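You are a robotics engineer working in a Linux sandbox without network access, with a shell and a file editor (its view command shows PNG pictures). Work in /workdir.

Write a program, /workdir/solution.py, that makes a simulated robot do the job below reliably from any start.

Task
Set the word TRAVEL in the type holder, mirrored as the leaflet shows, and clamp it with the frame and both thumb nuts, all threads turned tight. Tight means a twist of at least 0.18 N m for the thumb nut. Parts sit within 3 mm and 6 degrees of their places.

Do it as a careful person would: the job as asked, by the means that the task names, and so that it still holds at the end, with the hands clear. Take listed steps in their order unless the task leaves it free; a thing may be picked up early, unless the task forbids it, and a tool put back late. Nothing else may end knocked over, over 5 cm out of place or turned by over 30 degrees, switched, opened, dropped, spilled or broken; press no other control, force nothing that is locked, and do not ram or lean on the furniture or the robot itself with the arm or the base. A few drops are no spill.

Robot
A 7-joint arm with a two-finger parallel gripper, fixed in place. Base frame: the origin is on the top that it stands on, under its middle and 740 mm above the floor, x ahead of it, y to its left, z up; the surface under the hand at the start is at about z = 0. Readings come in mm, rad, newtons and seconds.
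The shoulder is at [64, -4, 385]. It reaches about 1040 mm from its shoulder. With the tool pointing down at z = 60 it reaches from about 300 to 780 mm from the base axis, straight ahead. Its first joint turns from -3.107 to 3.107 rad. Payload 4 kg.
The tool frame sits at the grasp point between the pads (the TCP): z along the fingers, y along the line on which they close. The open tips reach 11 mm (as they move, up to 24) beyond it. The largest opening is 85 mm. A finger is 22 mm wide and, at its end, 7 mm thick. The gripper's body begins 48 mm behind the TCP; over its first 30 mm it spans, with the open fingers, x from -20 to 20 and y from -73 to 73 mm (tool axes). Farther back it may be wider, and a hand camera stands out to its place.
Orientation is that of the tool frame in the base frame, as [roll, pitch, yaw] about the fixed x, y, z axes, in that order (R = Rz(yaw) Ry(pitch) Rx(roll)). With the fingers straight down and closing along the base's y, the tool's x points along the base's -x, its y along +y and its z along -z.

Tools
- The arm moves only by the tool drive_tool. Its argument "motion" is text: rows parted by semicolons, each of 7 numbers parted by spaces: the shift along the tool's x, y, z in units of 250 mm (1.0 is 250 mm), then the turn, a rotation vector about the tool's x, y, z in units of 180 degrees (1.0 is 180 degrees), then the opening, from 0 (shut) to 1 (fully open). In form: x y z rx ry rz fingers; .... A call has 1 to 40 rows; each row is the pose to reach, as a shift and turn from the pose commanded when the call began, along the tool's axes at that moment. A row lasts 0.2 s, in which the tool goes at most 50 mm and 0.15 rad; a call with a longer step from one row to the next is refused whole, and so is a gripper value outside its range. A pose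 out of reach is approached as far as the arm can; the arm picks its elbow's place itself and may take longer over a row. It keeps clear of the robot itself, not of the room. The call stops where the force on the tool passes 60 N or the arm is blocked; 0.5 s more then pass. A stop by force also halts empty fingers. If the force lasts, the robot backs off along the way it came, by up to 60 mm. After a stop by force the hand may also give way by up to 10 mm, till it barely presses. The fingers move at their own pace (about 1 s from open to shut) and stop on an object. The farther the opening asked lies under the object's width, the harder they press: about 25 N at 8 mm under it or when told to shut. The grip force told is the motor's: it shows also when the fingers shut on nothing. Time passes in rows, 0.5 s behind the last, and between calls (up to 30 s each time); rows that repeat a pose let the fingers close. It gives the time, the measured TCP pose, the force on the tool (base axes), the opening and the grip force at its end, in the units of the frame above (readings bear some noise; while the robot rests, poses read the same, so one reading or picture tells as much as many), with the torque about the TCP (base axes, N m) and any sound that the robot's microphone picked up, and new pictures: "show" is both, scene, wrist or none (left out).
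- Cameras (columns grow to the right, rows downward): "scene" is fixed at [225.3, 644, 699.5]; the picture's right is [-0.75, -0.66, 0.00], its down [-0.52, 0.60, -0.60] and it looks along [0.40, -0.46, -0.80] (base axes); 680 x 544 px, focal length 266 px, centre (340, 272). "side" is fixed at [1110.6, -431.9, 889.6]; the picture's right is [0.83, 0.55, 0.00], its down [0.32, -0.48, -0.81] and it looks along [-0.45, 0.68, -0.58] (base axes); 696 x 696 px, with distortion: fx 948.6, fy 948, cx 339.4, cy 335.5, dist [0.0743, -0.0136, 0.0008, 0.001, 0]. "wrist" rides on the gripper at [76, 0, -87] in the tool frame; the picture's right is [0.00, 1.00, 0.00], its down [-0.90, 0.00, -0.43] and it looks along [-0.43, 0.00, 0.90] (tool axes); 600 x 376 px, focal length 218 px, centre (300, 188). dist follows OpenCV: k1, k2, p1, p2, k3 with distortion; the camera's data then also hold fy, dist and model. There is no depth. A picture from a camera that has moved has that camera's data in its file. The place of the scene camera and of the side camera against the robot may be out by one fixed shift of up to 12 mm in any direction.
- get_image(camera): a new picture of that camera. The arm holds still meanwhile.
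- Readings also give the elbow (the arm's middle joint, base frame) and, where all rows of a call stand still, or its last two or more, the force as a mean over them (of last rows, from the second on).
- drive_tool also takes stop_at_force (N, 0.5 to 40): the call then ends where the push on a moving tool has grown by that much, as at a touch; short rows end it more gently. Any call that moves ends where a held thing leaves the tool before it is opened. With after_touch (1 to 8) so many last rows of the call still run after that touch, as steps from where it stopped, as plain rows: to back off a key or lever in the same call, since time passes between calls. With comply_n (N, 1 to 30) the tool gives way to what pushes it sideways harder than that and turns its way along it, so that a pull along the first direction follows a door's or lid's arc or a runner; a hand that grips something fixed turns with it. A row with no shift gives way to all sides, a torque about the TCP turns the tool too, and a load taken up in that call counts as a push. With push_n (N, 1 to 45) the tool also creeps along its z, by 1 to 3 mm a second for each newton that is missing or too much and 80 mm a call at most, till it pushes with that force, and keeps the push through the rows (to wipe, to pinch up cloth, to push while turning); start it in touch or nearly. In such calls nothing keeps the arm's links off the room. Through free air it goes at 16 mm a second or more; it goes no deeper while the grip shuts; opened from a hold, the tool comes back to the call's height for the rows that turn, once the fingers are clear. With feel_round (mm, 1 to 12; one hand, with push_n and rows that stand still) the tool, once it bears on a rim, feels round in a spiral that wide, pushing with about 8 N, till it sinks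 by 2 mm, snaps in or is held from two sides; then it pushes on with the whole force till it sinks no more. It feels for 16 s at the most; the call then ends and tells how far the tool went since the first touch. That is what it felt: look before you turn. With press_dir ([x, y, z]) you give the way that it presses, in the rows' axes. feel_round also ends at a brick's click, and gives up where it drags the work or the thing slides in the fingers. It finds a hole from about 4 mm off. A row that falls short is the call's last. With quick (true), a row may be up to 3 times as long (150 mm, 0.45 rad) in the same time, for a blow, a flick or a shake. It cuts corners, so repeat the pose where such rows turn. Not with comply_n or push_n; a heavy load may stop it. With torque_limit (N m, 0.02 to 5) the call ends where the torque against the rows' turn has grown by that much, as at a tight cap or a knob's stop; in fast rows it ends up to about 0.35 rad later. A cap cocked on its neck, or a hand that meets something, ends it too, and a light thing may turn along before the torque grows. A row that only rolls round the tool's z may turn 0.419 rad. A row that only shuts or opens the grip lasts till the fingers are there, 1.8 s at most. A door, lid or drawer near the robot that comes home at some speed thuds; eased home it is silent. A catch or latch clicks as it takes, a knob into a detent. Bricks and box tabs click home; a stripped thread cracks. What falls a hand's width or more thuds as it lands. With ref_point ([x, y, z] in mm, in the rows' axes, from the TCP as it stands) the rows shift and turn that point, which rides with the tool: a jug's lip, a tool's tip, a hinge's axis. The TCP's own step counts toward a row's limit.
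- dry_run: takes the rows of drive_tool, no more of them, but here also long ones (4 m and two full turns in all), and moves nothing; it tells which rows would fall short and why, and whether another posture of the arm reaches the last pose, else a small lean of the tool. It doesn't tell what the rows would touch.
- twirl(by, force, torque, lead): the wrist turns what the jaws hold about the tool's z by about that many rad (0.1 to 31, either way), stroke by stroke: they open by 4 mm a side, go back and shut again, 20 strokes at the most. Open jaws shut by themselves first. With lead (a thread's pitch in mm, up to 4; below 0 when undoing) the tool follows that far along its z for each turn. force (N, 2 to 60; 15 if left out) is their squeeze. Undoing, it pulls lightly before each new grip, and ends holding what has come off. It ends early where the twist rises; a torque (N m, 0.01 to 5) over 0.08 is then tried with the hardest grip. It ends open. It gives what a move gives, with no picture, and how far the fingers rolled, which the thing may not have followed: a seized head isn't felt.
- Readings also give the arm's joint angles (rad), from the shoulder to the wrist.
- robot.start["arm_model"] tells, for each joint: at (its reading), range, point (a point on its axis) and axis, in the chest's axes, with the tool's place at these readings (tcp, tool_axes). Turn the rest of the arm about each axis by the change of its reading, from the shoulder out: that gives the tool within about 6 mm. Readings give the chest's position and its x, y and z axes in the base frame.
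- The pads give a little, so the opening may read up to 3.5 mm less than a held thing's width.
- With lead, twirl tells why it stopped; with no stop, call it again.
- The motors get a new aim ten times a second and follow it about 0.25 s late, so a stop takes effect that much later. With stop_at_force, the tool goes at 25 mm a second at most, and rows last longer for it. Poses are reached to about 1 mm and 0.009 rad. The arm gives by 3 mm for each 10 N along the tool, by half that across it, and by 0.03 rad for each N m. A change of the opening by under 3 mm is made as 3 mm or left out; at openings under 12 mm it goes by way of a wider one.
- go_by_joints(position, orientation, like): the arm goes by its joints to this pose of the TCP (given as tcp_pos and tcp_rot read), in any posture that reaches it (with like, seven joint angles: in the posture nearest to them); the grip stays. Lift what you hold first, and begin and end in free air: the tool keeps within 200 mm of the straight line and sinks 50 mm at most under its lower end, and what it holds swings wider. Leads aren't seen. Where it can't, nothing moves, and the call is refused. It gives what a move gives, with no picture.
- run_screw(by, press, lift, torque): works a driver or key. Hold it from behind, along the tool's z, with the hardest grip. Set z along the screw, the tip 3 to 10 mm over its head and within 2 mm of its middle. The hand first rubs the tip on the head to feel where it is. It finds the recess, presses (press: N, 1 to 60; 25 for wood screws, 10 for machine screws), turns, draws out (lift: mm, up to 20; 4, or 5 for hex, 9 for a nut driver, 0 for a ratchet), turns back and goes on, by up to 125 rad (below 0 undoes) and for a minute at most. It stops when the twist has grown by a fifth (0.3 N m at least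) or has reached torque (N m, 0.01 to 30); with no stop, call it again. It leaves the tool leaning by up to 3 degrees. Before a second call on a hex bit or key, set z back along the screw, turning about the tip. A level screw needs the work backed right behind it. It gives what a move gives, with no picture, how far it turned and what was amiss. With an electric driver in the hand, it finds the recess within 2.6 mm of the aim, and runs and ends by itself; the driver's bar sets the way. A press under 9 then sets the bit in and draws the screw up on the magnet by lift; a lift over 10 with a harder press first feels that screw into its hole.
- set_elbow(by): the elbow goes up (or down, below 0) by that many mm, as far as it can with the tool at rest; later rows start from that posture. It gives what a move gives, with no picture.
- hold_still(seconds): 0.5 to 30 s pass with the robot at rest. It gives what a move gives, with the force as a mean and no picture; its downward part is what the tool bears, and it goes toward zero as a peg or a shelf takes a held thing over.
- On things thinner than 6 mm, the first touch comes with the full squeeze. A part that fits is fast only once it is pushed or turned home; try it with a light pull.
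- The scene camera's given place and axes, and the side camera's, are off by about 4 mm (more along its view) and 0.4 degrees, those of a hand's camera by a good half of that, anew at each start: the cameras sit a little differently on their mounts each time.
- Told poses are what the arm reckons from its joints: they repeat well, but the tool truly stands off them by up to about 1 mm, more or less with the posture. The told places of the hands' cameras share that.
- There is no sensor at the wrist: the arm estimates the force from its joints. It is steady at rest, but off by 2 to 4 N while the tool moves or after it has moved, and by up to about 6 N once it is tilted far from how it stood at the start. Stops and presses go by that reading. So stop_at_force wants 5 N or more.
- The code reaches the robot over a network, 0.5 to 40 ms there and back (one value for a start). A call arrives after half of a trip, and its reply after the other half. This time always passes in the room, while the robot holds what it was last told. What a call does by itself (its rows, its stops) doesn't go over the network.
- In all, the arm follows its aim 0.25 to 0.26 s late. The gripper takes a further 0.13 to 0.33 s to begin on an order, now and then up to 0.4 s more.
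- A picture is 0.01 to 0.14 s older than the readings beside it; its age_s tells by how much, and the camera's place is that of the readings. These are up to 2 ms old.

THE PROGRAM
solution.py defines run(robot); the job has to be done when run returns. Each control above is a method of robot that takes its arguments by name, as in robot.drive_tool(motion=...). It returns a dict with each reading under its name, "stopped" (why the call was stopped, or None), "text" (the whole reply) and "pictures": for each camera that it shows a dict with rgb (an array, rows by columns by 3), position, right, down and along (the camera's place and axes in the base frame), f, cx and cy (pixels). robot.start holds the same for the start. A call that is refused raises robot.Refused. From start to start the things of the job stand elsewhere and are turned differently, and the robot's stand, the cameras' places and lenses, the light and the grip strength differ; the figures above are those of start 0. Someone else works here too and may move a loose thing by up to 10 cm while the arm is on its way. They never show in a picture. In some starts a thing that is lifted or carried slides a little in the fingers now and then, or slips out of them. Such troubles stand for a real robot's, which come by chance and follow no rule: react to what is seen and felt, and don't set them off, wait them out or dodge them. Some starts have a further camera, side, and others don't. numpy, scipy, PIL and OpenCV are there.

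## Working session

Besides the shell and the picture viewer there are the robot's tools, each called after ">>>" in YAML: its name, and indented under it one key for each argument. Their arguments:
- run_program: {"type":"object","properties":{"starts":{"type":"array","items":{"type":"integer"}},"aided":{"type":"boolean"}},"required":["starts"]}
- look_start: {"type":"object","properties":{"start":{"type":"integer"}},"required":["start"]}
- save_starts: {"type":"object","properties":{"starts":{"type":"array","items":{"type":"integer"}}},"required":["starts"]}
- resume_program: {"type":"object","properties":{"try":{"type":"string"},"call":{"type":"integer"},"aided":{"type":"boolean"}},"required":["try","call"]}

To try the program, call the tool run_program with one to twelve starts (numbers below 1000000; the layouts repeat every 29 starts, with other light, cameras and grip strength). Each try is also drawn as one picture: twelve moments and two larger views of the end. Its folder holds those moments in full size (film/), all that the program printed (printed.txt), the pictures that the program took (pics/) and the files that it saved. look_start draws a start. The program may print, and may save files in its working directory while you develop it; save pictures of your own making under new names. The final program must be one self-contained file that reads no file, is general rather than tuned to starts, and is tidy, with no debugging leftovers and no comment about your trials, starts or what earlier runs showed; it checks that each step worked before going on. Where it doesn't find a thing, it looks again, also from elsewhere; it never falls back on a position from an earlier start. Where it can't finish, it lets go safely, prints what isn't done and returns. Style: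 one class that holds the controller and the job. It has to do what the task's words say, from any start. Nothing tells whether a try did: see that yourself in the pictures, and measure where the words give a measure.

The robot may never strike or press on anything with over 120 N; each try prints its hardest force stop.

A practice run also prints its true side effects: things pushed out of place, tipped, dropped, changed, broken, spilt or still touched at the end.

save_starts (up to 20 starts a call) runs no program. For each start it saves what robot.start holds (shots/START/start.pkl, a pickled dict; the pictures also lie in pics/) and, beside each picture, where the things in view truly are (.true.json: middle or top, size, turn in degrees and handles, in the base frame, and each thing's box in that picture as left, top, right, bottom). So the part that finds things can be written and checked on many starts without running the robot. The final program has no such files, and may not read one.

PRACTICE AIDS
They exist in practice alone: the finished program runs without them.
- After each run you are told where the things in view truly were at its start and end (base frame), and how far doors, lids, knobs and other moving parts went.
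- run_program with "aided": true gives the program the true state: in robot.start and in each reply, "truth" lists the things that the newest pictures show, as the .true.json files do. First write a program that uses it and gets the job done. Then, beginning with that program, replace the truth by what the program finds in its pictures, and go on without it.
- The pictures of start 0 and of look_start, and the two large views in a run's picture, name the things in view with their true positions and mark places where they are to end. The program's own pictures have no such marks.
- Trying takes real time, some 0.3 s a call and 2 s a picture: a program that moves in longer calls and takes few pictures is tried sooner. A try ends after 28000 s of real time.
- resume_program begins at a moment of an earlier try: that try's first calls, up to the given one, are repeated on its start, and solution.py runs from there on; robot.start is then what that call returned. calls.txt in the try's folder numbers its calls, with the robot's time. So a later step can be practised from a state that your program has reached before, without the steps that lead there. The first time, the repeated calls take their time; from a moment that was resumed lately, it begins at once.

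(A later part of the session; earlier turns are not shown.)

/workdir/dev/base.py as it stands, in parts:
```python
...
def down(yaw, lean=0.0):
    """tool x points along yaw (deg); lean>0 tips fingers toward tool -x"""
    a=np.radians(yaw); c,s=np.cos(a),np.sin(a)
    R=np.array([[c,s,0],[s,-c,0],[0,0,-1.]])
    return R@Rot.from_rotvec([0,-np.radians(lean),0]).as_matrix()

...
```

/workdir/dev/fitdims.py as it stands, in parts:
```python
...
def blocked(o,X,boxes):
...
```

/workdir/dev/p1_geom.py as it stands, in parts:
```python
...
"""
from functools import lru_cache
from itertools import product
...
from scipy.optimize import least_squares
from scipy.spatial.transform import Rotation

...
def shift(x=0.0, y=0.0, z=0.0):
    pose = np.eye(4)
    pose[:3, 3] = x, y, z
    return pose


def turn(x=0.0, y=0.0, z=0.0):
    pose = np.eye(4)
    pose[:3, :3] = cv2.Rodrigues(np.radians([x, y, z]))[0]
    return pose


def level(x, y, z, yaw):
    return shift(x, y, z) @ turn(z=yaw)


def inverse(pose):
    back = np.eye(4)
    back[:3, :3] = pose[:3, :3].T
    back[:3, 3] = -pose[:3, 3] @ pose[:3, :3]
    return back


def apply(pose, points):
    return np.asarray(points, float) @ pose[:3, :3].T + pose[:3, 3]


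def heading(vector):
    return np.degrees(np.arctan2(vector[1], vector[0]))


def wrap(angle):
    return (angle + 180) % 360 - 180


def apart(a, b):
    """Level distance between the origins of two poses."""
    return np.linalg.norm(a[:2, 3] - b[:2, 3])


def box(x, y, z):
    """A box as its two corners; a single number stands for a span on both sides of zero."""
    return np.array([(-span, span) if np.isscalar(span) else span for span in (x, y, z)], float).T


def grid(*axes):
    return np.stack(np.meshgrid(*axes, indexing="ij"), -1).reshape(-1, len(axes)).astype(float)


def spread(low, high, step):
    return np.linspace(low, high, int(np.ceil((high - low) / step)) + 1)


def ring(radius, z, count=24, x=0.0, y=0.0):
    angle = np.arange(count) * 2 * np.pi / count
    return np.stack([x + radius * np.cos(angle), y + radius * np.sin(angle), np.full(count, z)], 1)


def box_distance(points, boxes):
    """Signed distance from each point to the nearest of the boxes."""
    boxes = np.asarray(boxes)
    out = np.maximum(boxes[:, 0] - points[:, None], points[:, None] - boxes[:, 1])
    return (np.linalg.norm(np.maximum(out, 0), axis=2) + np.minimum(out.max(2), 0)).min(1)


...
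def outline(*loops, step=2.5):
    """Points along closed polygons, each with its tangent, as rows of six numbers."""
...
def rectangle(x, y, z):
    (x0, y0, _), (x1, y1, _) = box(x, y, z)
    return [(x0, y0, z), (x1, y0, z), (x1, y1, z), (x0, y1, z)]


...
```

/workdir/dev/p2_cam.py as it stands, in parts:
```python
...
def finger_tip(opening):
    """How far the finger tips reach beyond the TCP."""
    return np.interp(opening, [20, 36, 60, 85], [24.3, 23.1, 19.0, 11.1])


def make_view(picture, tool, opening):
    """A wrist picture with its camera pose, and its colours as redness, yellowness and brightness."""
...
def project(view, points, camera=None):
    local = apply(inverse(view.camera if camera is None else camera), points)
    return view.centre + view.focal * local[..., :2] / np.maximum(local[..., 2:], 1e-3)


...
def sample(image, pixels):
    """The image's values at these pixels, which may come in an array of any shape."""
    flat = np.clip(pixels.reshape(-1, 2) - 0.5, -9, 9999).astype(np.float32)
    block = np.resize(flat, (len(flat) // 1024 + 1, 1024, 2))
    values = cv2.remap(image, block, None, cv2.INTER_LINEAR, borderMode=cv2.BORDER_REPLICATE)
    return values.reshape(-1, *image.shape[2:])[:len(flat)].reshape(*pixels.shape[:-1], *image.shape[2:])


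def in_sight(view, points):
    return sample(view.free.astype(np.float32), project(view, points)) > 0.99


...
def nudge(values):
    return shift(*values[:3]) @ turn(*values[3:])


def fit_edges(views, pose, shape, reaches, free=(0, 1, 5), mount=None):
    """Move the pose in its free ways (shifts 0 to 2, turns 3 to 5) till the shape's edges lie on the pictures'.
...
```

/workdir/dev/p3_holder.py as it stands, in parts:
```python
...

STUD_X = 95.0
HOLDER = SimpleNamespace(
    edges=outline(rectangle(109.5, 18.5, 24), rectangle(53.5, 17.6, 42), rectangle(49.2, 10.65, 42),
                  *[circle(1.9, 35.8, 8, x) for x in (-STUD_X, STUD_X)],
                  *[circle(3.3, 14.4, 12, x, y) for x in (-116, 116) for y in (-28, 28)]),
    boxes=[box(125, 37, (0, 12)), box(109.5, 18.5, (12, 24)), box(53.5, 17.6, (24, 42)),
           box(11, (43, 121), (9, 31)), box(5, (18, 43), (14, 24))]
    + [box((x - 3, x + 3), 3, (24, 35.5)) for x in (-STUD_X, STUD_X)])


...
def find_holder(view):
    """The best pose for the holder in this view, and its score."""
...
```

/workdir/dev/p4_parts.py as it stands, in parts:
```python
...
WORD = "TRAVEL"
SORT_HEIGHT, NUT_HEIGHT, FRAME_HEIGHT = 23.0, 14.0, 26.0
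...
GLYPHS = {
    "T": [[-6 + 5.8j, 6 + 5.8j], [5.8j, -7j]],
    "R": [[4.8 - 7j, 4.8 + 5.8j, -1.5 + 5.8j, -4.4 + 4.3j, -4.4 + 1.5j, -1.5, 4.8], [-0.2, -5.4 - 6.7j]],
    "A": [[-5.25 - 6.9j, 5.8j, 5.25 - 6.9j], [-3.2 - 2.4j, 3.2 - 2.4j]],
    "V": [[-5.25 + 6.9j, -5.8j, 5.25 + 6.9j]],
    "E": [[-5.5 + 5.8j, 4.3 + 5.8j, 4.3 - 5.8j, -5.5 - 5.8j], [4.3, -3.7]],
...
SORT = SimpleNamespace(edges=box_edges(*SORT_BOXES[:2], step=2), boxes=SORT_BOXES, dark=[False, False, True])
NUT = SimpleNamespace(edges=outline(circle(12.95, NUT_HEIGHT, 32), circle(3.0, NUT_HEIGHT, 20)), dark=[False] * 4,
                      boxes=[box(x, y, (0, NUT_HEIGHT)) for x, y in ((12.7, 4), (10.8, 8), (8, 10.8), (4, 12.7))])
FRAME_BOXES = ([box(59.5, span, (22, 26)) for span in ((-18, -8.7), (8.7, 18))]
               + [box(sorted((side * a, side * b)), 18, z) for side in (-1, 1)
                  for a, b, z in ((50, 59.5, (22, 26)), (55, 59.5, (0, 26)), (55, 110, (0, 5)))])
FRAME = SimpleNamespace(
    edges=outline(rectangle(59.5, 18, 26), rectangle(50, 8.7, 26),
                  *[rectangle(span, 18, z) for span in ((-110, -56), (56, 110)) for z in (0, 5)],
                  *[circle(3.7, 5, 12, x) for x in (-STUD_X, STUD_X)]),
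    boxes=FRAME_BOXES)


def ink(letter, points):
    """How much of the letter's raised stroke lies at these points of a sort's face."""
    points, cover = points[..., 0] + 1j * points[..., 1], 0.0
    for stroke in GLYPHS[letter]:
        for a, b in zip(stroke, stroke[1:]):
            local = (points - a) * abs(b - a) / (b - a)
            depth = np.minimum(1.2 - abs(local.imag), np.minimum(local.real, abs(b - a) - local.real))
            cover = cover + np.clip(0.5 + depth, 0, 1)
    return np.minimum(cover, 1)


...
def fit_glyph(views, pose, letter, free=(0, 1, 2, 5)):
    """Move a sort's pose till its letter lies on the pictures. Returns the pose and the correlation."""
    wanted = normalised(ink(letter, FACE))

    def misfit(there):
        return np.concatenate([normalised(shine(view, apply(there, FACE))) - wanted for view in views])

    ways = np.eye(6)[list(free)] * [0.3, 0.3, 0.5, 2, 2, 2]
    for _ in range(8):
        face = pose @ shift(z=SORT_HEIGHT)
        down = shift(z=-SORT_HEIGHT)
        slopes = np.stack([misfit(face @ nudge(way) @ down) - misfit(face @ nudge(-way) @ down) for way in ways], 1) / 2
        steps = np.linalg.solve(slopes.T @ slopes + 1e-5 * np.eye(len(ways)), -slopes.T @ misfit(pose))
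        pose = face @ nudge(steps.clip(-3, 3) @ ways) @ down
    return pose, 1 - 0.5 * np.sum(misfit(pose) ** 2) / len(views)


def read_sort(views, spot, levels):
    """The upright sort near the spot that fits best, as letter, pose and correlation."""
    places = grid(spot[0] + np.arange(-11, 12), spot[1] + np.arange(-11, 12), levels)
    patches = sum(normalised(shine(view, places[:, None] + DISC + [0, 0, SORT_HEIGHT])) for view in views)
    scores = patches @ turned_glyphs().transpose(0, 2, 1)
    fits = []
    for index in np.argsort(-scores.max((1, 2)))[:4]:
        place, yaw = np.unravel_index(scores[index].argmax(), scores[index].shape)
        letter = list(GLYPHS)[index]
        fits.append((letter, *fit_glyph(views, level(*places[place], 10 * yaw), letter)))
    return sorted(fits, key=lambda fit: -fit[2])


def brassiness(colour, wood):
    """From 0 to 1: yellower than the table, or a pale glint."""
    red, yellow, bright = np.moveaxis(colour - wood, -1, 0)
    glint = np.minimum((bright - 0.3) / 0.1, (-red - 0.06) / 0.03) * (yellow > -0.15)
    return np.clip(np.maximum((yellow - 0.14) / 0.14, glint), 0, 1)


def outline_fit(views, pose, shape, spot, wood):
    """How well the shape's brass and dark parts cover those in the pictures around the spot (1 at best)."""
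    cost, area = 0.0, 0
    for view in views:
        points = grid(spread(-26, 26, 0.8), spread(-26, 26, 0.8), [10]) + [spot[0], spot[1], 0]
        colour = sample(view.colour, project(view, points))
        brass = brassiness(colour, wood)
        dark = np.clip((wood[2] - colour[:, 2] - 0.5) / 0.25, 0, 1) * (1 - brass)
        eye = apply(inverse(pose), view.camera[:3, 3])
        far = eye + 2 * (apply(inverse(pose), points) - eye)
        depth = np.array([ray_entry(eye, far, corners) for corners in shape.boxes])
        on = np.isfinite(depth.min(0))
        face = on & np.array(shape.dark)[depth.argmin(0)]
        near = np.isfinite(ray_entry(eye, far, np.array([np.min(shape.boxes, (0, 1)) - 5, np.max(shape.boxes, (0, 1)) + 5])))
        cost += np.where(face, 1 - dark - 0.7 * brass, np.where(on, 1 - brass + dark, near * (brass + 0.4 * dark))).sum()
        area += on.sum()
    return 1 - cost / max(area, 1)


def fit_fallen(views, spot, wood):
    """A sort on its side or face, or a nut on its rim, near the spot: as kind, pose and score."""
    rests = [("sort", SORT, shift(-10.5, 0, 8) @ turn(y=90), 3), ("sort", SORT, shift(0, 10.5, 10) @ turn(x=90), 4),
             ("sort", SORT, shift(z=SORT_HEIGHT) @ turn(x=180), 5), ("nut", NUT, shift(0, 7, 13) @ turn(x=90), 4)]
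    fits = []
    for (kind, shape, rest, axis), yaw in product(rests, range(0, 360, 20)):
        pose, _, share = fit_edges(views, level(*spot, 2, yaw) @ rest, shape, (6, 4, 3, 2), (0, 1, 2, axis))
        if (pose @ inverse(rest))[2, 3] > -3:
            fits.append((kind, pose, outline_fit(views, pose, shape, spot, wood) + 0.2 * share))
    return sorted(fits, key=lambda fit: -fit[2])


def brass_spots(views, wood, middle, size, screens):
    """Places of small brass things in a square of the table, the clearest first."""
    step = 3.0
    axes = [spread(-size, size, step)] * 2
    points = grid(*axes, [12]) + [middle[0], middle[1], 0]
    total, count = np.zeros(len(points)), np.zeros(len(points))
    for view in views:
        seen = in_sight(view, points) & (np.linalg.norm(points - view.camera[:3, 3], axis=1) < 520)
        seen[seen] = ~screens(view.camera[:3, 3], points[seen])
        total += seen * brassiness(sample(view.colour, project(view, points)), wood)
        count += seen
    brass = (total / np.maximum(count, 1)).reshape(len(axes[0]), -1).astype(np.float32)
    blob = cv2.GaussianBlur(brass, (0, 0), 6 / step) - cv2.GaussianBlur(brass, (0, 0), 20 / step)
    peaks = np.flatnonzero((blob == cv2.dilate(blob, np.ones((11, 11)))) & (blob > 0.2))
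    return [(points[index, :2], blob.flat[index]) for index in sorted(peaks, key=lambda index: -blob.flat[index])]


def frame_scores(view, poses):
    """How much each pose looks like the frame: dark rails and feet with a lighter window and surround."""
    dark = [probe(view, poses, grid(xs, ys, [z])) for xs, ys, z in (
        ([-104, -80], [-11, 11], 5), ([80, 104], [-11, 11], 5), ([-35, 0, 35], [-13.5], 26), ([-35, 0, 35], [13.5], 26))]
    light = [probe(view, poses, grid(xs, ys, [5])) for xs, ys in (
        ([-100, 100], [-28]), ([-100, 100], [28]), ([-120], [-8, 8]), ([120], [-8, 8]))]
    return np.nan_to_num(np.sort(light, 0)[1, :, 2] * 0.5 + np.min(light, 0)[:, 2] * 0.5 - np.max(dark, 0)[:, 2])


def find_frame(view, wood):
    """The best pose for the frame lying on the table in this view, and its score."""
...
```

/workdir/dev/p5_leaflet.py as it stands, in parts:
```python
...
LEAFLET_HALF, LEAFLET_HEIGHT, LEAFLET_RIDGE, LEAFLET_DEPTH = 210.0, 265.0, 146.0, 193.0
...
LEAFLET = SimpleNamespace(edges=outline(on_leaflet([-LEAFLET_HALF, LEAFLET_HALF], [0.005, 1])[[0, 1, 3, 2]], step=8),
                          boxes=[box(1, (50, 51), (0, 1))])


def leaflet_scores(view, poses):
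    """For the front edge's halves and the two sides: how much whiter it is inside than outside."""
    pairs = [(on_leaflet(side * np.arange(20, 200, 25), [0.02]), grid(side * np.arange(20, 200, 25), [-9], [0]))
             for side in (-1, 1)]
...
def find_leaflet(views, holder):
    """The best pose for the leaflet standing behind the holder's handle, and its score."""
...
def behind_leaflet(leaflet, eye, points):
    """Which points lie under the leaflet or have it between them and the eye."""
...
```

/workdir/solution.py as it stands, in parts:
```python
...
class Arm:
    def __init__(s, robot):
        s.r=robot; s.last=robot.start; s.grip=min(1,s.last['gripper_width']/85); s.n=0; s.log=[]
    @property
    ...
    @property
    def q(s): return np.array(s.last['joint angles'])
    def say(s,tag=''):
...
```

```bash
cd /workdir && python - <<'EOF'
s=open('dev/p1_geom.py').read()
s+='''

def skin(boxes, step):
    """Points all over the faces of the boxes."""
    clouds = [grid(*[spread(low, high, step) for low, high in corners.T]) for corners in boxes]
    return np.vstack([points[(points[:, None] == corners).any((1, 2))] for points, corners in zip(clouds, boxes)])
'''
open('dev/p1_geom.py','w').write(s)
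s=open('dev/p4_parts.py').read()
s=s.replace('''def ink(letter''','''LUMP = SimpleNamespace(boxes=[box(x, y, (0, 29)) for x, y in ((15, 7), (11, 11), (7, 15))])
SORT.cloud, NUT.cloud, FRAME.cloud, LUMP.cloud = (skin(shape.boxes, 4) for shape in (SORT, NUT, FRAME, LUMP))


def shape_of(kind):
    """Kinds are a letter, "sort" (letter unread), "nut", "frame", "spot" (not looked at yet) and "other"."""
    return {"nut": NUT, "frame": FRAME, "spot": LUMP, "other": LUMP}.get(kind, SORT)


def upright(part):
    return part.pose[2, 2] > 0.9


def ink(letter''')
s=s.replace('''    boxes=FRAME_BOXES)


LUMP''','''    boxes=FRAME_BOXES)
LUMP''')
s=s.replace("    return sorted(fits, key=lambda fit: -fit[2])\n\n\ndef brassiness","    return max(fits, key=lambda fit: fit[2])\n\n\ndef brassiness")
s=s.replace("def fit_fallen(views, spot, wood):","def fit_fallen(views, spot, z, wood):").replace("level(*spot, 2, yaw) @ rest","level(*spot, z, yaw) @ rest")
s=s.replace("""outline_fit(views, pose, shape, spot, wood) + 0.2 * share))
    return sorted(fits, key=lambda fit: -fit[2])""","""outline_fit(views, pose, shape, [*spot, z + 10], wood) + 0.2 * share))
    return max(fits, key=lambda fit: fit[2], default=(None, None, 0.0))""")
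s=s.replace("points = grid(spread(-26, 26, 0.8), spread(-26, 26, 0.8), [10]) + [spot[0], spot[1], 0]","points = grid(spread(-26, 26, 0.8), spread(-26, 26, 0.8), [0]) + spot")
a=s.index("def brass_spots"); b=s.index("def frame_scores")
s=s[:a]+'''def plain_wood(view, wood):
    """1 where the picture shows nothing but the table."""
    red, yellow, bright = np.moveaxis(cv2.GaussianBlur(view.colour, (0, 0), 1.0) - wood, -1, 0)
    slope = np.hypot(*np.gradient(bright))
    return ((abs(red) < 0.11) & (yellow > -0.08) & (yellow < 0.14) & (slope < 0.025)).astype(np.float32)


def map_table(views, images, points, leaflet):
    """The images' mean value at each of the points, over the views that show it; NaN where none does."""
    total, count = np.zeros(len(points)), np.zeros(len(points))
    for view, image in zip(views, images):
        eye = view.camera[:3, 3]
        seen = in_sight(view, points) & (np.linalg.norm(points[:, :2] - eye[:2], axis=1) < 1.3 * eye[2])
        seen[seen] = ~behind_leaflet(leaflet, eye, points[seen])
        total += seen * sample(image, project(view, points))
        count += seen
    return total / np.where(count > 0, count, np.nan)


'''+s[b:]
open('dev/p4_parts.py','w').write(s)
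s=open('dev/p3_holder.py').read()
s=s.replace('''    + [box((x - 3, x + 3), 3, (24, 35.5)) for x in (-STUD_X, STUD_X)])
''','''    + [box((x - 3, x + 3), 3, (24, STUD_TOP)) for x in (-STUD_X, STUD_X)])
HOLDER.cloud = skin([np.array([[*low[:2], high[2]], high]) for low, high in HOLDER.boxes], 5)
''').replace("STUD_X = 95.0\n","""BAR_TOP, SLOT_FLOOR, SLOT_TOP, SLOT_END = 24.0, 30.0, 42.0, 48.6
STUD_X, STUD_TOP, NUT_SEAT = 95.0, 35.7, 29.0
BOARD_TOP = 6.0
""")
open('dev/p3_holder.py','w').write(s)
s=open('dev/p5_leaflet.py').read()
s=s.replace('''                          boxes=[box(1, (50, 51), (0, 1))])
''','''                          boxes=[box(1, (50, 51), (0, 1))])
LEAFLET.cloud = np.vstack([skin([box(LEAFLET_HALF + 5, (LEAFLET_RIDGE * share - 6, LEAFLET_DEPTH - 40 * share), (0, 1))], 10)
                           for share in (0,)][:0] + [
    outline(rectangle(LEAFLET_HALF + 5, (LEAFLET_RIDGE * share - 6, LEAFLET_DEPTH - 40 * share), LEAFLET_HEIGHT * share),
            step=10)[:, :3] for share in spread(0, 1.02, 0.035)])
''').replace('''[skin([box(LEAFLET_HALF + 5, (LEAFLET_RIDGE * share - 6, LEAFLET_DEPTH - 40 * share), (0, 1))], 10)
                           for share in (0,)][:0] + [''','[')
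open('dev/p5_leaflet.py','w').write(s)
EOF
cat > dev/p6_arm.py <<'EOF'


# ---------------------------------------------------------------- the arm and the hand

# A stance is the hand's x, y, z, yaw and lean. With yaw the camera's side of the hand points that way;
# with lean the hand is turned about the line on which it closes, so that the camera rises.
SHOULDER = np.array([60.0, 0.0, 385.0])
UPPER_ARM, FOREARM, WRIST_TO_TCP, WIDE_OPEN = 420.8, 314.4, 309.5, 85.0


def tool_pose(stance):
    return level(*stance[:4]) @ turn(x=180) @ turn(y=stance[4])


def stance_of(pose):
    return np.array([*pose[:3, 3], heading(pose[:3, 1]) + 90, np.degrees(np.arctan2(pose[2, 0], -pose[2, 2]))])


def raised(stance, height):
    return stance + [0, 0, height, 0, 0]


def wrist_of(stance):
    """The wrist's centre, from the shoulder."""
    return apply(tool_pose(stance), [0, 0, -WRIST_TO_TCP]) - SHOULDER


def twist_of(stance):
    """The hand's yaw against the arm: 0 with the camera outward."""
    return wrap(stance[3] - heading(wrist_of(stance)))


def reachable(stance, margin=0.0):
    """Whether the arm takes this stance with its elbow up and its wrist within its limits."""
    wrist, tool = wrist_of(stance), tool_pose(stance)[:3, :3]
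    span, out = np.linalg.norm(wrist), np.linalg.norm(wrist[:2])
    if not 250 + margin < span < 728 - margin or out < 150:
        return False
    slope = np.arctan2(wrist[2], out) + np.arccos((UPPER_ARM ** 2 + span ** 2 - FOREARM ** 2) / (2 * UPPER_ARM * span))
    forearm = (wrist - UPPER_ARM * np.array([*(wrist[:2] / out * np.cos(slope)), np.sin(slope)])) / FOREARM
    hinge, twist = np.cross(tool[:, 2], forearm), twist_of(stance)
    if np.linalg.norm(hinge) > 0.3:
        roll = heading([hinge @ tool[:, 1], hinge @ tool[:, 0]])
        twist = max(abs(twist), abs(twist + wrap(2 * (-roll - twist)) / 2))
    return abs(twist) < 172 - 2 * margin and forearm @ tool[:, 2] > np.cos(np.radians(112 - margin))


@lru_cache(maxsize=None)
def hand_boxes(opening):
    """The hand in its own axes: tight around the finger ends, with room to spare around all else."""
    tip, pad = finger_tip(opening), opening / 2
    fingers = [box(11, sorted((side * pad, side * (pad + thickness))), (tip - far, tip - near))
               for side in (-1, 1) for thickness, near, far in ((7.5, 0, 18), (13, 18, 34))]
    return np.array(fingers + [
        box(20, pad + 32, (-60, tip - 34)), box(22, 66 + opening / 7, (-92, -30)), box(42, 49, (-152, -70)),
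        box(52, 52, (-360, -150)), box((38, 106), 25, (-122, -77)), box((38, 105), 49, (-180, -130)),
        box((-75, -38), 23, (-129, -81))])


def lowest(stance, opening, held=None):
    """The height of the lowest point of the hand and what it holds."""
    tool = tool_pose(stance)
    low = (hand_boxes(opening) * tool[2, :3]).min(1).sum(1).min() + stance[2]
    return low if held is None else min(low, apply(tool @ held.grip, shape_of(held.kind).cloud)[:, 2].min())


def clearance(stance, opening, cloud, held=None):
    """How far the hand and what it holds keep from the cloud of obstacles, counted up to 20 mm."""
    tool, gap = tool_pose(stance), 20.0
    bodies = [(tool, hand_boxes(opening))] + ([] if held is None else [(tool @ held.grip, shape_of(held.kind).boxes)])
    for pose, boxes in bodies:
        points = apply(inverse(pose), cloud)
        points = points[((points > np.min(boxes, (0, 1)) - gap) & (points < np.max(boxes, (0, 1)) + gap)).all(1)]
        gap = min(gap, box_distance(points, boxes).min()) if len(points) else gap
    return gap


def descent_clearance(stance, opening, cloud):
    return min(clearance(raised(stance, height), opening, cloud) for height in (0, 12, 24))


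def between(a, b, step, angle):
    """Stances from a (left out) to b, no more than a step and an angle apart."""
    count = max(1, np.linalg.norm((b - a)[:3]) / step, np.linalg.norm((b - a)[3:]) / angle)
    return np.linspace(a, b, int(np.ceil(count)) + 1)[1:]


def plan_route(start, twist, goal, opening, cloud, held, floors):
    """Stances to pass on the way to the goal: up, across (by a detour if need be) and down. None if all is blocked."""
    goal = goal.copy()
    goal[3] = start[3] + twist_of(goal) - twist + wrap(heading(wrist_of(goal)) - heading(wrist_of(start)))

    def free(a, b, floor):
        stances = between(a, b, 12, 6)
        return all(reachable(stance) and lowest(stance, opening, held) > floor - 8
                   and clearance(stance, opening, cloud, held) > 4 for stance in (*stances[2::5], *stances, a))

    detours = [None] + [(offset, share) for size in (60, 130, 220) for offset in ring(size, 0, 8) for share in (0.5, 0, 1)]
    heights = sorted(product(floors, repeat=2), key=sum)
    low, high = [pair for pair in heights if max(pair) < 100], [pair for pair in heights if max(pair) >= 100]
    for group in (low, high):
        for detour, pair in product(detours, group):
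            a, b = (raised(end, max(0.0, floor - lowest(end, opening, held))) for end, floor in zip((start, goal), pair))
            way = [a, b]
            if detour is not None:
                way.insert(1, np.r_[(a + b)[:3] / 2 + detour[0], a[3:] + (b - a)[3:] * detour[1]])
            if all(free(p, q, min(pair)) for p, q in zip(way, way[1:])):
                return way + [goal]
    return None


def grip_faces(part):
    """For each way to take the part: the line to close on, the width, and points of the side that the pads meet."""
    if part.kind == "frame":
        return [((0, 1, 0), 36, grid(x + spread(-9, 9, 2), [0], [22.5, 24, 25.5])) for x in (0, -25, 25, -45, 45)]
    if part.kind == "nut":
        return [(axis, 26, grid([0], [0], spread(1, 13, 0.5))) for axis in ring(1, 0, 24)[:12]]
    return [((0, 1, 0), 20, grid(spread(-7.5, 7.5, 1), [0], spread(0.5, 15.5, 1))),
            ((1, 0, 0), 16, grid([0], spread(-9.5, 9.5, 1), spread(0.5, 15.5, 1)))]


def quarter_turns(part, closing):
    """The turns about the closing line that bring the part nearest to standing upright."""
    if upright(part):
        return [0]
    ups = {angle: (turn(*(closing * angle)) @ part.pose)[2, 2] for angle in (-90, 90)}
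    return [angle for angle, up in ups.items() if up > max(ups.values()) - 0.5]


def carrying_grips(part):
    """Ways to pick the part up in order to set it down elsewhere, a fallen part with a quarter turn.

    Each is a cost, the stance, the part's width and the turn about the closing line; the cheapest come first.
    """
    grips = []
    body = apply(part.pose, shape_of(part.kind).cloud)
    for (axis, width, side), flip in product(grip_faces(part), (-90, 90)):
        if abs(part.pose[2, :3] @ axis) > 0.3:
            continue
        yaw, side = heading(part.pose[:3, :3] @ axis) + flip, apply(part.pose, side)
        off_centre = np.linalg.norm((side.mean(0) - body.mean(0))[:2])
        closing = tool_pose([0, 0, 0, yaw, 0])[:3, 1]
        for angle, lean in product(quarter_turns(part, closing), range(-45, 56, 5)):
            if not -45 <= lean + angle <= 55 or (part.kind == "frame" and not -25 <= lean <= 40):
                continue
            axes = tool_pose([0, 0, 0, yaw, lean])[:3, :3]
            tips = side.mean(0) + grid(spread(-8, 8, 2), [0], spread(-4, 12, 1.5)) @ axes.T
            corners = tips[:, None] + np.array([[-11], [11]]) * axes[:, 0]
            room = np.min([(corners @ up).min(1) - (body @ up).min()
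                           for up in (np.eye(3)[2], turn(*(closing * angle))[2, :3])], 0)
            local = (side - tips[:, None]) @ axes
            cover = np.clip(np.minimum(11 - abs(local[..., 0]), -local[..., 2]) / 4, 0, 1).mean(1)
            costs = 12 * (0.7 - np.minimum(cover, 0.7)) + np.maximum(6 - room, 0) + 99 * ((room < 2) | (cover < 0.12))
            costs += 0.03 * (abs(lean) + abs(lean + angle)) + 0.1 * off_centre - 0.02 * room
            for wanted in (room > 0, room > 12):
                best = np.where(wanted, costs, 999).argmin()
                if wanted[best] and costs[best] < 50:
                    stance = np.r_[tips[best] - finger_tip(width) * axes[:, 2], yaw, lean]
                    grips.append((costs[best], stance, width, angle))
    return sorted(grips, key=lambda grip: grip[0])


def setting_grips(part):
    """Ways to take an upright part from straight above, fit for putting it in its place: cost, stance and width."""
    if part.kind == "frame":
        ways = [(cost, x, 19, yaw, 36) for cost, x in ((0, 0), (2, -15), (2, 15)) for yaw in (0, 180)]
    elif part.kind == "nut":
        ways = [(cost, 0, z, yaw, 26) for cost, z in ((0, 3.5), (4, 7)) for yaw in range(0, 360, 15)]
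    else:
        ways = [(aside + high, x, z, yaw, 20) for aside, x in ((0, -4.5), (2, 0), (4, 4.5))
                for high, z in ((0, 8), (2, 10.5), (6, 13.2)) for yaw in (0, 180)]
    return [(cost, stance_of(part.pose @ level(x, 0, z + finger_tip(width), yaw) @ turn(x=180)), width)
            for cost, x, z, yaw, width in ways]
EOF
cat > /tmp/t11.py <<'EOF'
exec(open('/workdir/dev/lib.py').read())
# check nominal roll formula against an explicit chain
def nominal(stance):
    wrist, tool = wrist_of(stance), tool_pose(stance)[:3, :3]
    span, out = np.linalg.norm(wrist), np.linalg.norm(wrist[:2])
    slope = np.arctan2(wrist[2], out) + np.arccos((UPPER_ARM ** 2 + span ** 2 - FOREARM ** 2) / (2 * UPPER_ARM * span))
    forearm = (wrist - UPPER_ARM * np.array([*(wrist[:2] / out * np.cos(slope)), np.sin(slope)])) / FOREARM
    hinge, twist = np.cross(tool[:, 2], forearm), twist_of(stance)
    roll = heading([hinge @ tool[:, 1], hinge @ tool[:, 0]])
    return twist, roll, np.degrees(np.arccos(forearm@tool[:,2]))
for st in ([560,0,30,0,0],[560,0,30,40,0],[560,0,30,-120,0],[560,0,30,90,50],[560,0,30,120,-35],[560,0,30,0,55]):
    print(st,np.round(nominal(np.array(st,float))),reachable(np.array(st,float)), stance_of(tool_pose(st)))
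print(len(HOLDER.cloud),len(LEAFLET.cloud),len(SORT.cloud),len(FRAME.cloud),len(NUT.cloud))
for kind,pose in (('sort',level(500,0,0,30)@shift(-10.5,0,8)@turn(y=90)),('sort',level(500,0,0,30)@shift(0,10.5,10)@turn(x=90)),('T',level(500,0,0,30)),('nut',level(500,0,0,30)),('frame',level(500,0,0,30)),('nut',level(500,0,0,30)@shift(0,7,13)@turn(x=90)),('sort',level(500,0,23,30)@turn(x=180))):
    t0=time.time(); G=carrying_grips(SimpleNamespace(kind=kind,pose=pose)); print(kind,len(G),round(time.time()-t0,2),[(round(g[0],1),g[1].round(1).tolist(),g[2],g[3]) for g in G[:3]], sorted({int(g[1][4]) for g in G}))
EOF
python /tmp/t11.py
```

```text
[560, 0, 30, 0, 0] [ 0.  0. 28.] True [560.   0.  30.   0.   0.]
[560, 0, 30, 40, 0] [ 40. -40.  28.] True [560.   0.  30.  40.   0.]
[560, 0, 30, -120, 0] [-120.  120.   28.] True [560.   0.  30. 240.   0.]
[560, 0, 30, 90, 50] [ 115. -152.   66.] True [560.   0.  30.  90.  50.]
[560, 0, 30, 120, -35] [100. -23.  35.] True [560.   0.  30. 120. -35.]
[560, 0, 30, 0, 55] [  0. 180.  87.] True [560.   0.  30.   0.  55.]
1566 3282 242 1732 464
sort 4 0.01 [(np.float64(13.3), [512.6, 7.3, 28.8, 30.0, -35.0], 20, 90), (np.float64(13.3), [515.9, 9.2, 25.0, 210.0, 55.0], 20, -90), (np.float64(13.4), [514.3, 8.2, 27.0, 30.0, -45.0], 20, 90)] [-45, -35, 45, 55]
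sort 6 0.01 [(np.float64(11.3), [508.5, -14.7, 30.9, -60.0, -35.0], 16, 90), (np.float64(11.9), [509.6, -16.6, 28.2, 120.0, 50.0], 16, -90), (np.float64(12.1), [508.6, -14.9, 30.4, -60.0, -40.0], 16, 90)] [-45, -40, -35, 45, 50, 55]
T 84 0.05 [(np.float64(2.5), [500.0, 0.0, 30.5, 30.0, 0.0], 20, 0), (np.float64(2.5), [500.0, -0.0, 30.5, 210.0, 0.0], 20, 0), (np.float64(3.0), [500.0, 0.0, 30.5, -60.0, 0.0], 16, 0)] [-45, -40, -35, -30, -25, -20, -15, -10, -5, 0, 5, 10, 15, 20, 25, 30, 35, 40, 45, 50, 55]
nut 504 0.11 [(np.float64(3.3), [497.0, 5.2, 29.0, -60.0, 0.0], 26, 0), (np.float64(3.3), [503.0, -5.2, 29.0, 120.0, 0.0], 26, 0), (np.float64(3.3), [495.8, 4.2, 29.0, -45.0, 0.0], 26, 0)] [-45, -40, -35, -30, -25, -20, -15, -10, -5, 0, 5, 10, 15, 20, 25, 30, 35, 40, 45, 50, 55]
frame 280 0.04 [(np.float64(-0.4), [500.0, 0.0, 43.8, 30.0, 0.0], 36, 0), (np.float64(-0.4), [500.0, 0.0, 43.8, 30.0, 0.0], 36, 0), (np.float64(-0.4), [500.0, -0.0, 43.8, 210.0, 0.0], 36, 0)] [-25, -20, -15, -10, -5, 0, 5, 10, 15, 20, 25, 30, 35, 40]
nut 18 0.01 [(np.float64(11.1), [509.2, -15.9, 28.8, -60.0, -35.0], 26, 90), (np.float64(11.1), [509.2, -15.9, 28.8, -60.0, -35.0], 26, 90), (np.float64(11.1), [509.2, -15.9, 28.8, -60.0, -35.0], 26, 90)] [-45, -40, -35, 45, 50, 55]
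sort 24 0.02 [(np.float64(8.5), [489.0, 19.0, 30.4, -60.0, 55.0], 16, -90), (np.float64(8.5), [511.0, -19.0, 30.4, 120.0, 55.0], 16, -90), (np.float64(8.5), [489.8, 17.6, 33.0, 120.0, -40.0], 16, 90)] [-45, -40, -35, 45, 50, 55]
```

```bash
cd /workdir && python - <<'EOF'
s=open('dev/p6_arm.py').read()
a=s.index("            tips = side.mean(0) + grid("); b=s.index("    return sorted(grips")
s=s[:a]+'''            offsets = grid(range(-8, 9), [0], range(-4, 13))
            tips = side.mean(0) + offsets @ axes.T
            corners = tips[:, None] + np.array([[-11], [11]]) * axes[:, 0]
            room = np.min([(corners @ up).min(1) - (body @ up).min()
                           for up in (np.eye(3)[2], turn(*(closing * angle))[2, :3])], 0)
            local = (side - tips[:, None]) @ axes
            cover = np.clip(np.minimum(11 - abs(local[..., 0]), -local[..., 2]) / 3, 0, 1).mean(1)
            costs = 2 / np.minimum(cover + 1e-3, 0.7) + 0.5 * np.maximum(6 - room, 0) + 0.1 * abs(offsets[:, 0])
            costs += 0.03 * (abs(lean) + abs(lean + angle)) + 0.1 * off_centre - 0.02 * room
            for best in {np.where(room > least, costs, np.inf).argmin() for least in (1.5, 13)}:
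                if room[best] > 1.5 and cover[best] > 0.08:
                    stance = np.r_[tips[best] - finger_tip(width) * axes[:, 2], yaw, lean]
                    grips.append((costs[best], stance, width, angle))
'''+s[b:]
s=s.replace("or out < 150:","or out < 170:")
open('dev/p6_arm.py','w').write(s)
EOF
python /tmp/t11.py | tail -7
cat > dev/p7_job.py <<'EOF'


# ---------------------------------------------------------------- the job

NUT_TORQUE, NUT_PITCH = 0.35, 1.0
WORK_AREA = box((-480, 400), (-260, 300), (-99, 99))


class Typesetter:
    """The controller and the job. A step that goes wrong raises RuntimeError and is tried afresh."""

    def __init__(self, robot):
        self.robot = robot
        self.reply = robot.start
        self.aim = self.tool
        self.opening = min(self.reply["gripper_width"], WIDE_OPEN)
        self.mount = np.zeros(6)
        self.open_view = make_view(robot.start["pictures"]["wrist"], self.tool, WIDE_OPEN)
        self.holder = self.leaflet = self.wood = None
        self.loose = []
        self.held = None
        self.row = []
        self.frame = None
        self.nuts = {}
        self.tight = set()
        self.missed = []
        self.surveys = 0

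    # ------------------------------------------------------------ moving

    @property
    def tool(self):
        pose = shift(*self.reply["tcp_pos"])
        pose[:3, :3] = Rotation.from_euler("xyz", self.reply["tcp_rot"]).as_matrix()
        return pose

    @property
    def stance(self):
        return stance_of(self.aim)

    @property
    def twist(self):
        """The hand's yaw against the arm, counted on past half a turn as the wrist's joints tell."""
        joints = np.degrees(self.reply["joint angles"])
        wound = joints[6] + joints[4] * np.cos(np.radians(joints[5]))
        return wound + wrap(twist_of(self.stance) - wound)

    def drive(self, stances, **options):
        """One row for each stance. Returns whether a touch ended the call."""
        poses = [tool_pose(stance) for stance in stances]
        rows = [[*step[:3, 3] / 250, *Rotation.from_matrix(step[:3, :3]).as_rotvec() / np.pi, self.opening / WIDE_OPEN]
                for step in inverse(self.aim) @ poses]
        motion = "; ".join(" ".join(f"{value:.5f}" for value in row) for row in rows)
        self.reply = self.robot.drive_tool(motion=motion, **options)
        error = inverse(poses[-1]) @ self.tool
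        error = np.r_[error[:3, 3], Rotation.from_matrix(error[:3, :3]).as_rotvec(degrees=True)]
        stopped = self.reply["stopped"]
        self.aim = poses[-1] @ nudge(error * (1.0 if stopped or np.linalg.norm(error) > 1.5 else 0.3))
        if self.held and self.reply["gripper_width"] < self.held.width - 5:
            raise RuntimeError(f"the {self.held.kind} has left the fingers")
        if stopped and not options:
            raise RuntimeError(f"the arm was {stopped}")
        return bool(stopped)

    def move(self, goal):
        """Go straight to the stance through free air."""
        goal = np.array(goal, float)
        start = self.stance
        start[3] = goal[3] - self.turn_to(goal)
        stances = between(start, goal, *((15, 5) if self.held else (35, 7)))
        for first in range(0, len(stances), 22):
            rows = stances[first:first + 22]
            self.drive([*rows, rows[-1]])
        for limit in (1.2, 1.2, 4.0):
            if np.linalg.norm(self.tool[:3, 3] - goal[:3]) < limit and abs(wrap(stance_of(self.tool) - goal)[3:]).max() < limit:
                return
            if limit < 4:
                self.drive([*between(self.stance + [0, 0, 0, goal[3] - self.stance[3] - wrap(goal[3] - self.stance[3]), 0], goal, 15, 5)[:22]] )
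        raise RuntimeError("the arm fell short of its aim")

    def turn_to(self, goal):
        """The change of yaw that leads to the stance without winding the wrist up."""
        return twist_of(goal) - self.twist + wrap(heading(wrist_of(goal)) - heading(wrist_of(self.stance)))

    def feel(self, way, force=6.0, step=1.5):
        """Creep along the way (x, y, z) till something is touched. Returns how much of the way is left."""
        start = self.stance
        goal = start + [*way, 0, 0]
        stances = between(start, goal, step, 5)
        for first in range(0, len(stances), 38):
            rows = stances[first:first + 38]
            if self.drive([*rows, rows[-1]], stop_at_force=force):
                break
        return (goal[:3] - self.tool[:3, 3]) @ way / np.linalg.norm(way)

    def fingers(self, opening):
        if abs(opening - self.opening) > 0.5:
            self.opening = opening
            self.drive([self.stance] * 3)
        return self.reply["gripper_width"]

    def obstacles(self, without=None):
        fixed = [(pose, shape) for pose, shape in ((self.holder, HOLDER), (self.leaflet, LEAFLET)) if pose is not None]
        parts = [*self.loose, *self.row, *self.nuts.values(), self.frame]
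        things = fixed + [(part.pose, shape_of(part.kind)) for part in parts if part is not None and part is not without]
        return np.vstack([np.zeros((0, 3))] + [apply(pose, shape.cloud) for pose, shape in things])

    def route(self, goal):
        floors = (330,) if self.leaflet is None else (38, 62, 130, 300)
        opening = self.held.width if self.held else self.opening
        return plan_route(self.stance, self.twist, np.array(goal, float), opening, self.obstacles(), self.held, floors)

    def travel(self, goal, route=None):
        """Go to the stance, over and around the things on the table."""
        route = route or self.route(goal)
        if route is None:
            raise RuntimeError("there is no free way for the hand")
        for stance in route:
            if np.linalg.norm(wrap(stance - self.stance)[3:]) + np.linalg.norm(stance[:3] - self.stance[:3]) > 0.3:
                self.move(stance)

    # ------------------------------------------------------------ looking

    def picture(self):
        view = make_view(self.robot.get_image(camera="wrist")["pictures"]["wrist"], self.tool, self.reply["gripper_width"])
        view.camera = view.told @ nudge(self.mount)
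        return view

    def view_from(self, eyes, points):
        """Take a picture that shows the points, from the cheapest of the eyes (cost, place) that can be reached."""
        seat = inverse(self.open_view.tool) @ self.open_view.told
        cloud, here = self.obstacles(), self.stance
        turns = grid(here[3] + np.arange(-180, 180, 15), [here[4], 0, -10, 10, -20, 20, 30, 40])
        turn_costs = 0.02 * abs(turns[:, 0] - here[3]) + 0.15 * abs(turns[:, 1]) + 0.05 * abs(turns[:, 1] - here[4])
        costs = np.array([cost for cost, _ in eyes])[:, None] + turn_costs
        blocked = 0
        for index in np.argsort(costs, axis=None):
            eye, (yaw, lean) = eyes[index // len(turns)][1], turns[index % len(turns)]
            stance = np.r_[eye - apply(tool_pose([0, 0, 0, yaw, lean]), seat[:3, 3]), yaw, lean]
            pixels = project(self.open_view, points, tool_pose(stance) @ seat)
            if (sample(self.open_view.free.astype(np.float32), pixels).min() < 0.99 or abs(twist_of(stance)) > 150
                    or not reachable(stance, 6) or lowest(stance, WIDE_OPEN) < 50
                    or clearance(stance, WIDE_OPEN, cloud) < 15
                    or self.leaflet is not None and behind_leaflet(self.leaflet, eye, points.mean(0)[None])[0]):
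                continue
            route = self.route(stance)
            if route:
                self.travel(stance, route)
                self.fingers(WIDE_OPEN)
                return self.picture()
            blocked += 1
            if blocked > 3:
                break
        return None

    def view_near(self, eye, points, leeway=(0, 45, 90, 150)):
        """A picture of the points from the eye, or from as near to it as can be."""
        eyes = [(0.08 * size + 0.12 * rise, eye + offset + [0, 0, rise])
                for size in leeway for offset in ring(size, 0, 8 if size else 1) for rise in (0, 40, 100)]
        return self.view_from(eyes, points)

    def stereo(self, points, height):
        """Two pictures of the points: from that high above them, and from a little aside."""
        middle = points.mean(0)
        first = self.view_near(middle + [0, 0, height], points)
        if first is not None:
            eye = first.camera[:3, 3]
            eyes = [(0.03 * np.linalg.norm((eye + offset - middle)[:2]) + 0.1 * rise, eye + offset + [0, 0, rise])
                    for offset in ring(0.4 * height, 0, 12) for rise in (0, 40)]
            second = self.view_from(eyes, points)
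            if second is not None:
                return [first, second]
        raise RuntimeError("the camera can't get a look at a part")

    def locate_holder(self):
        """Sweep the table from above till the holder shows."""
        self.move(raised(self.stance, max(0.0, 360 - self.stance[2])))
        self.fingers(WIDE_OPEN)
        here = heading(wrist_of(self.stance))
        for out, bearing in product((500, 380), sorted(range(-80, 81, 40), key=lambda bearing: abs(bearing - here))):
            self.travel([*(SHOULDER + apply(turn(z=bearing), [out, 0, 0]))[:2], 360, bearing, 12])
            pose, score = find_holder(self.picture())
            if score > 0.65:
                self.holder = pose
                return
        raise RuntimeError("the type holder is nowhere to be seen")

    def overlook(self, x, ys, height, width=150, aside=0.0):
        """A picture from above of a stretch of the table, given in the holder's axes."""
        points = apply(self.holder, grid([x - width, x + width], ys, [0]))
        return self.view_near(apply(self.holder, [x + aside, np.mean(ys), height]), points)

    def locate_leaflet(self):
        """The leaflet is the one tall thing near the holder: the hand stays high till it is found."""
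        views = []
        for x in (0, -220, 120, -100):
            views += filter(None, [self.overlook(x, [-20, 190], 450, 45, 0)])
            pose, score = find_leaflet(views, self.holder) if len(views) > 1 else (None, 0.0)
            if score > 0.2:
                self.leaflet = fit_edges(views, pose, LEAFLET, (4, 3, 2))[0]
                return views
        raise RuntimeError("the leaflet is nowhere to be seen")

    def calibrate(self, high_views):
        """Measure the holder and the camera's seat on the hand together, from all sides."""
        self.holder = max((find_holder(view) for view in high_views), key=lambda found: found[1])[0]
        views = []
        for x, twist, z in ((-90, -120, 115), (90, -45, 115), (-40, 0, 200), (-90, 45, 115), (60, 120, 115)):
            middle = apply(self.holder, [x, 0, z])
            yaw = heading(middle - SHOULDER) + twist
            stance = np.r_[middle - apply(turn(z=yaw), [20, 0, 0]), yaw, 0]
            if reachable(stance, 4) and clearance(stance, WIDE_OPEN, self.obstacles()) > 15:
                self.travel(stance)
                views.append(self.picture())
        for start in [self.holder] + [find_holder(view)[0] for view in views[2:3]]:
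            for view in views:
                view.camera = view.told
            holder, mount, share = fit_edges(views, start, HOLDER, (12, 8, 4, 2, 2, 2), mount=np.zeros(6))
            if len(views) >= 3 and share > 0.45:
                break
        else:
            raise RuntimeError("the holder's edges don't fit")
        self.holder, self.mount = holder, mount
        for view in high_views:
            view.camera = view.told @ nudge(mount)
        self.leaflet = fit_edges(high_views, self.leaflet, LEAFLET, (4, 3, 2))[0]
        table = apply(holder, grid(spread(-350, 200, 10), spread(-150, 100, 10), [0]))
        self.wood = np.median(np.vstack([sample(view.colour, project(view, table[in_sight(view, table)]))
                                         for view in views + high_views]), 0)

    def surface(self, points):
        """The height of the table or the holder, with what is set in it, at these points."""
        local = apply(inverse(self.holder), points)[:, :2]
        boxes = HOLDER.boxes + ([corners + [0, 0, BAR_TOP] for corners in FRAME.boxes] if self.frame else [])
        return np.max([high[2] * ((local >= low[:2]) & (local <= high[:2])).all(1) for low, high in boxes], 0)

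    def spots_in(self, views, middle, size):
        """Small brass things in a square of the table, as places, each with how sure it is."""
        side = spread(-size, size, 3.0)
        points = grid(side, side, [0]) + [middle[0], middle[1], 0]
        brass = map_table(views, [brassiness(view.colour, self.wood) for view in views],
                          points + np.outer(self.surface(points) + 12, [0, 0, 1]), self.leaflet)
        plain = map_table(views, [plain_wood(view, self.wood) for view in views], points, self.leaflet)
        brass, plain = (np.nan_to_num(values).reshape(len(side), -1) for values in (brass, plain))
        blob = cv2.GaussianBlur(brass, (0, 0), 2) - cv2.GaussianBlur(brass, (0, 0), 7)
        sure = blob * (0.1 + cv2.GaussianBlur(plain, (0, 0), 9))
        peaks = np.flatnonzero((blob == cv2.dilate(blob, np.ones((11, 11)))) & (blob > 0.2))
        peaks = peaks[box_distance(apply(inverse(self.holder), points[peaks]), [WORK_AREA]) < 0]
        spots = [SimpleNamespace(kind="spot", pose=shift(*points[index]), sure=sure.flat[index]) for index in peaks]
        fixed = self.row + list(self.nuts.values())
        return [spot for spot in spots if all(apart(spot.pose, part.pose) > 14 for part in fixed)]

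    def survey(self):
        """Look over the whole work area, each time from other places, and note the brass things and the frame."""
        aside = (0, 45, -45)[self.surveys % 3]
        self.surveys += 1
        stretches = [(x, [-190, 20], 290, 150) for x in (200, 20, -170, -360)] + [(-350, [0, 220], 330, 60), (-60, [-20, 140], 330, 150), (200, [-20, 140], 330, 100)]
        views = list(filter(None, [self.overlook(*stretch, aside) for stretch in stretches]))
        known = [part for part in self.loose if part.kind not in ("spot", "frame")]
        self.loose = []
        for spot in self.spots_in(views, apply(self.holder, [-40, 20, 0]), 520):
            same = [part for part in known if np.linalg.norm((centre_of(part) - spot.pose[:3, 3])[:2]) < 10]
            self.loose.append(same[0] if same and same[0].kind != "other" else spot)
        frame, score = max((find_frame(view, self.wood) for view in views), key=lambda found: found[1])
        if score > 0.5 and not self.frame:
            self.loose.append(SimpleNamespace(kind="frame", pose=frame))

    def levels_at(self, place):
        """The heights on which a thing near this place may rest."""
        levels = set(self.surface(place + ring(10, 0, 8)))
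        return sorted(levels | ({BOARD_TOP} if 0 in levels else set()) | ({SLOT_FLOOR} if SLOT_TOP in levels else set()))

    def recognise(self, views, place):
        """The upright sort or flat nut at this place, or None."""
        levels = self.levels_at(place)
        kind, pose, score = read_sort(views, place, levels)
        if score < 0.8:
            fits = [fit_edges(views, shift(*place[:2], z), NUT, (10, 6, 3, 2, 2), (0, 1, 2)) for z in levels]
            kind, (pose, _, share) = "nut", max(fits, key=lambda fit: fit[2])
            if share < 0.7:
                return None
        rest = min(levels, key=lambda z: abs(z - pose[2, 3]))
        if abs(rest - pose[2, 3]) < 2.8:
            pose[2, 3] = rest
            pose = fit_edges(views, pose, NUT, (2,), (0, 1))[0] if kind == "nut" else fit_glyph(views, pose, kind, (0, 1, 5))[0]
        return SimpleNamespace(kind=kind, pose=pose)

    def recognise_fallen(self, views, place):
        """Look at a thing from all sides, to tell how it lies if it is a sort or a nut."""
        levels = self.levels_at(place)
        rest = levels[-1] - 4
        if fit_fallen(views, place[:2], rest, self.wood)[2] < 0.5:
            return SimpleNamespace(kind="other", pose=shift(*place[:2], 0))
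        middle = np.r_[place[:2], rest + 10]
        views = views + list(filter(None, [self.view_near(middle + offset, middle + ring(25, 0, 6), (0, 30))
                                           for offset in ring(70, 145, 4)]))
        kind, pose, score = fit_fallen(views, place[:2], rest, self.wood)
        return SimpleNamespace(kind=kind, pose=pose) if score > 0.65 else SimpleNamespace(kind="other", pose=shift(*place[:2], 0))

    def examine(self, place):
        """Look closely at a place and renew what is known of the brass things there. Returns them, nearest first."""
        place = np.r_[place[:2], 0]
        top = self.surface(place + ring(25, 0, 8)).max() + SORT_HEIGHT
        views = self.stereo(place + ring(35, top - 10, 8), 145)
        spots = [spot for spot in self.spots_in(views, place, 90) if apart(spot.pose, shift(*place)) < 48]
        spots.sort(key=lambda spot: apart(spot.pose, shift(*place)))
        self.loose = [part for part in self.loose if part.kind == "frame" or (
            np.linalg.norm((centre_of(part) - place)[:2]) > 36
            and all(np.linalg.norm((centre_of(part) - spot.pose[:3, 3])[:2]) > 16 for spot in spots))] + spots
        for spot in spots:
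            part = self.recognise(views, spot.pose[:3, 3])
            if part is None and apart(spot.pose, shift(*place)) < 20:
                part = self.recognise_fallen(views, spot.pose[:3, 3])
            if part is not None:
                spot.kind, spot.pose = part.kind, part.pose
                self.loose = [other for other in self.loose if other is spot or spot.kind not in GLYPHS or other.kind != spot.kind]
        return [spot for spot in spots if any(spot is part for part in self.loose)]

    def examine_frame(self, frame):
        """Measure the frame afresh near where it was seen last. Returns whether it is still there."""
        views = self.stereo(apply(frame.pose, grid([-118, 118], [-22, 22], [13])), 220)
        starts = [frame.pose] + [pose for pose, score in (find_frame(view, self.wood) for view in views) if score > 0.5]
        pose, _, share = max((fit_edges(views, start, FRAME, (10, 6, 4, 3, 2, 2), range(6)) for start in starts),
                             key=lambda fit: fit[2])
        if abs(pose[2, 3]) < 3.5 and pose[2, 2] > 0.999:
            pose = fit_edges(views, level(*pose[:2, 3], 0, heading(pose[:3, 0])), FRAME, (2, 2))[0]
        frame.pose = pose
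        if share < 0.55:
            self.loose = [part for part in self.loose if part is not frame]
        return share >= 0.55

    def find(self, kind):
        """A loose part of this kind, freshly measured; for a letter it may be a fallen sort that has to be stood up first."""
        surveys = 0
        for _ in range(60):
            wanted = [part for part in self.loose if part.kind == kind]
            spots = [part for part in self.loose if part.kind == "spot" and kind != "frame"]
            sure = [spot for spot in spots if spot.sure > 0.15]
            fallen = [part for part in self.loose if part.kind == "sort" and kind in WORD]
            if not (wanted or sure or fallen or (spots and surveys)):
                if surveys == 3:
                    break
                self.survey()
                surveys += 1
                continue
            part = min(wanted or sure or fallen or [max(spots, key=lambda spot: spot.sure)],
                       key=lambda part: apart(part.pose, self.tool))
            if kind == "frame":
                if self.examine_frame(part):
                    return part
                continue
            was, place = part.kind, centre_of(part)
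            try:
                there = self.examine(place)
            except RuntimeError as trouble:
                print(f"Passing a thing over: {trouble}.")
                part.kind, there = "other", []
            for seen in there:
                if seen.kind == kind or seen.kind == was == "sort":
                    return seen
        raise RuntimeError(f"no {kind} is to be found")

    def check_holder(self):
        """Look at the holder and note what is rightly set in it."""
        views = self.stereo(apply(self.holder, grid([-115, 115] if self.frame else [-60, 60], [-20, 20], [45])), 150 if self.frame else 130)
        if self.frame:
            seat = self.holder @ shift(z=BAR_TOP)
            pose, _, share = fit_edges(views, seat, FRAME, (4, 3, 2, 2), range(6))
            off = abs(apply(inverse(seat) @ pose, [[-STUD_X, 0, 0], [STUD_X, 0, 0]]) - [[-STUD_X, 0, 0], [STUD_X, 0, 0]]).max()
            self.frame.pose = pose
            if (share < 0.4 or off > 2.5) and not self.nuts:
                self.loose.append(self.frame)
                self.frame = None
        self.row = []
        for index, letter in enumerate(WORD):
            seat = self.holder @ shift(seat_x(index), 0, SLOT_FLOOR)
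            pose, score = max((fit_glyph(views, seat @ shift(x), letter) for x in (0, -2, -4.5)), key=lambda fit: fit[1])
            x, y, z = (inverse(seat) @ pose)[:3, 3]
            if score < 0.8 or not -7 < x < 2.5 or abs(y) > 2 or abs(z) > 2.5 or abs(heading((inverse(seat) @ pose)[:3, 0])) > 5:
                break
            pose[2, 3] = SLOT_FLOOR
            self.row.append(SimpleNamespace(kind=letter, pose=fit_glyph(views, pose, letter, (0, 1, 5))[0]))
        for side in list(self.nuts):
            seat = self.holder @ shift(side * STUD_X, 0, NUT_SEAT)
            pose, _, share = fit_edges(views, seat, NUT, (8, 4, 3, 2, 2), (0, 1, 2))
            self.nuts[side].pose = pose
            if share < 0.5 or apart(pose, seat) > 2.5:
                del self.nuts[side]
            if side not in self.nuts or pose[2, 3] > NUT_SEAT + 2.8:
                self.tight.discard(side)
        on_holder = [spot for spot in self.spots_in(views, self.holder[:3, 3], 150)
                     if self.surface(spot.pose[None, :3, 3])[0] > 20]
        self.loose += [spot for spot in on_holder if all(np.linalg.norm((centre_of(part) - spot.pose[:3, 3])[:2]) > 14 for part in self.loose)]

    # ------------------------------------------------------------ picking up and setting down

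    def opening_for(self, stance, width, cloud):
        """The opening with which the hand gets down to this stance best, and a cost; None if it can't."""
        if not (reachable(stance, 2) and reachable(raised(stance, 35), 2) and lowest(stance, width + 10) > 0.5):
            return None
        gap, opening = max((min(descent_clearance(stance, width + extra, cloud), 4) + extra / 8, width + extra) for extra in (6, 12))
        gap -= (opening - width) / 8
        again = sum(np.linalg.norm(stance[:3] - other[:3]) < 8 and abs(wrap(2 * (stance[3] - other[3]))) < 50 for other in self.missed)
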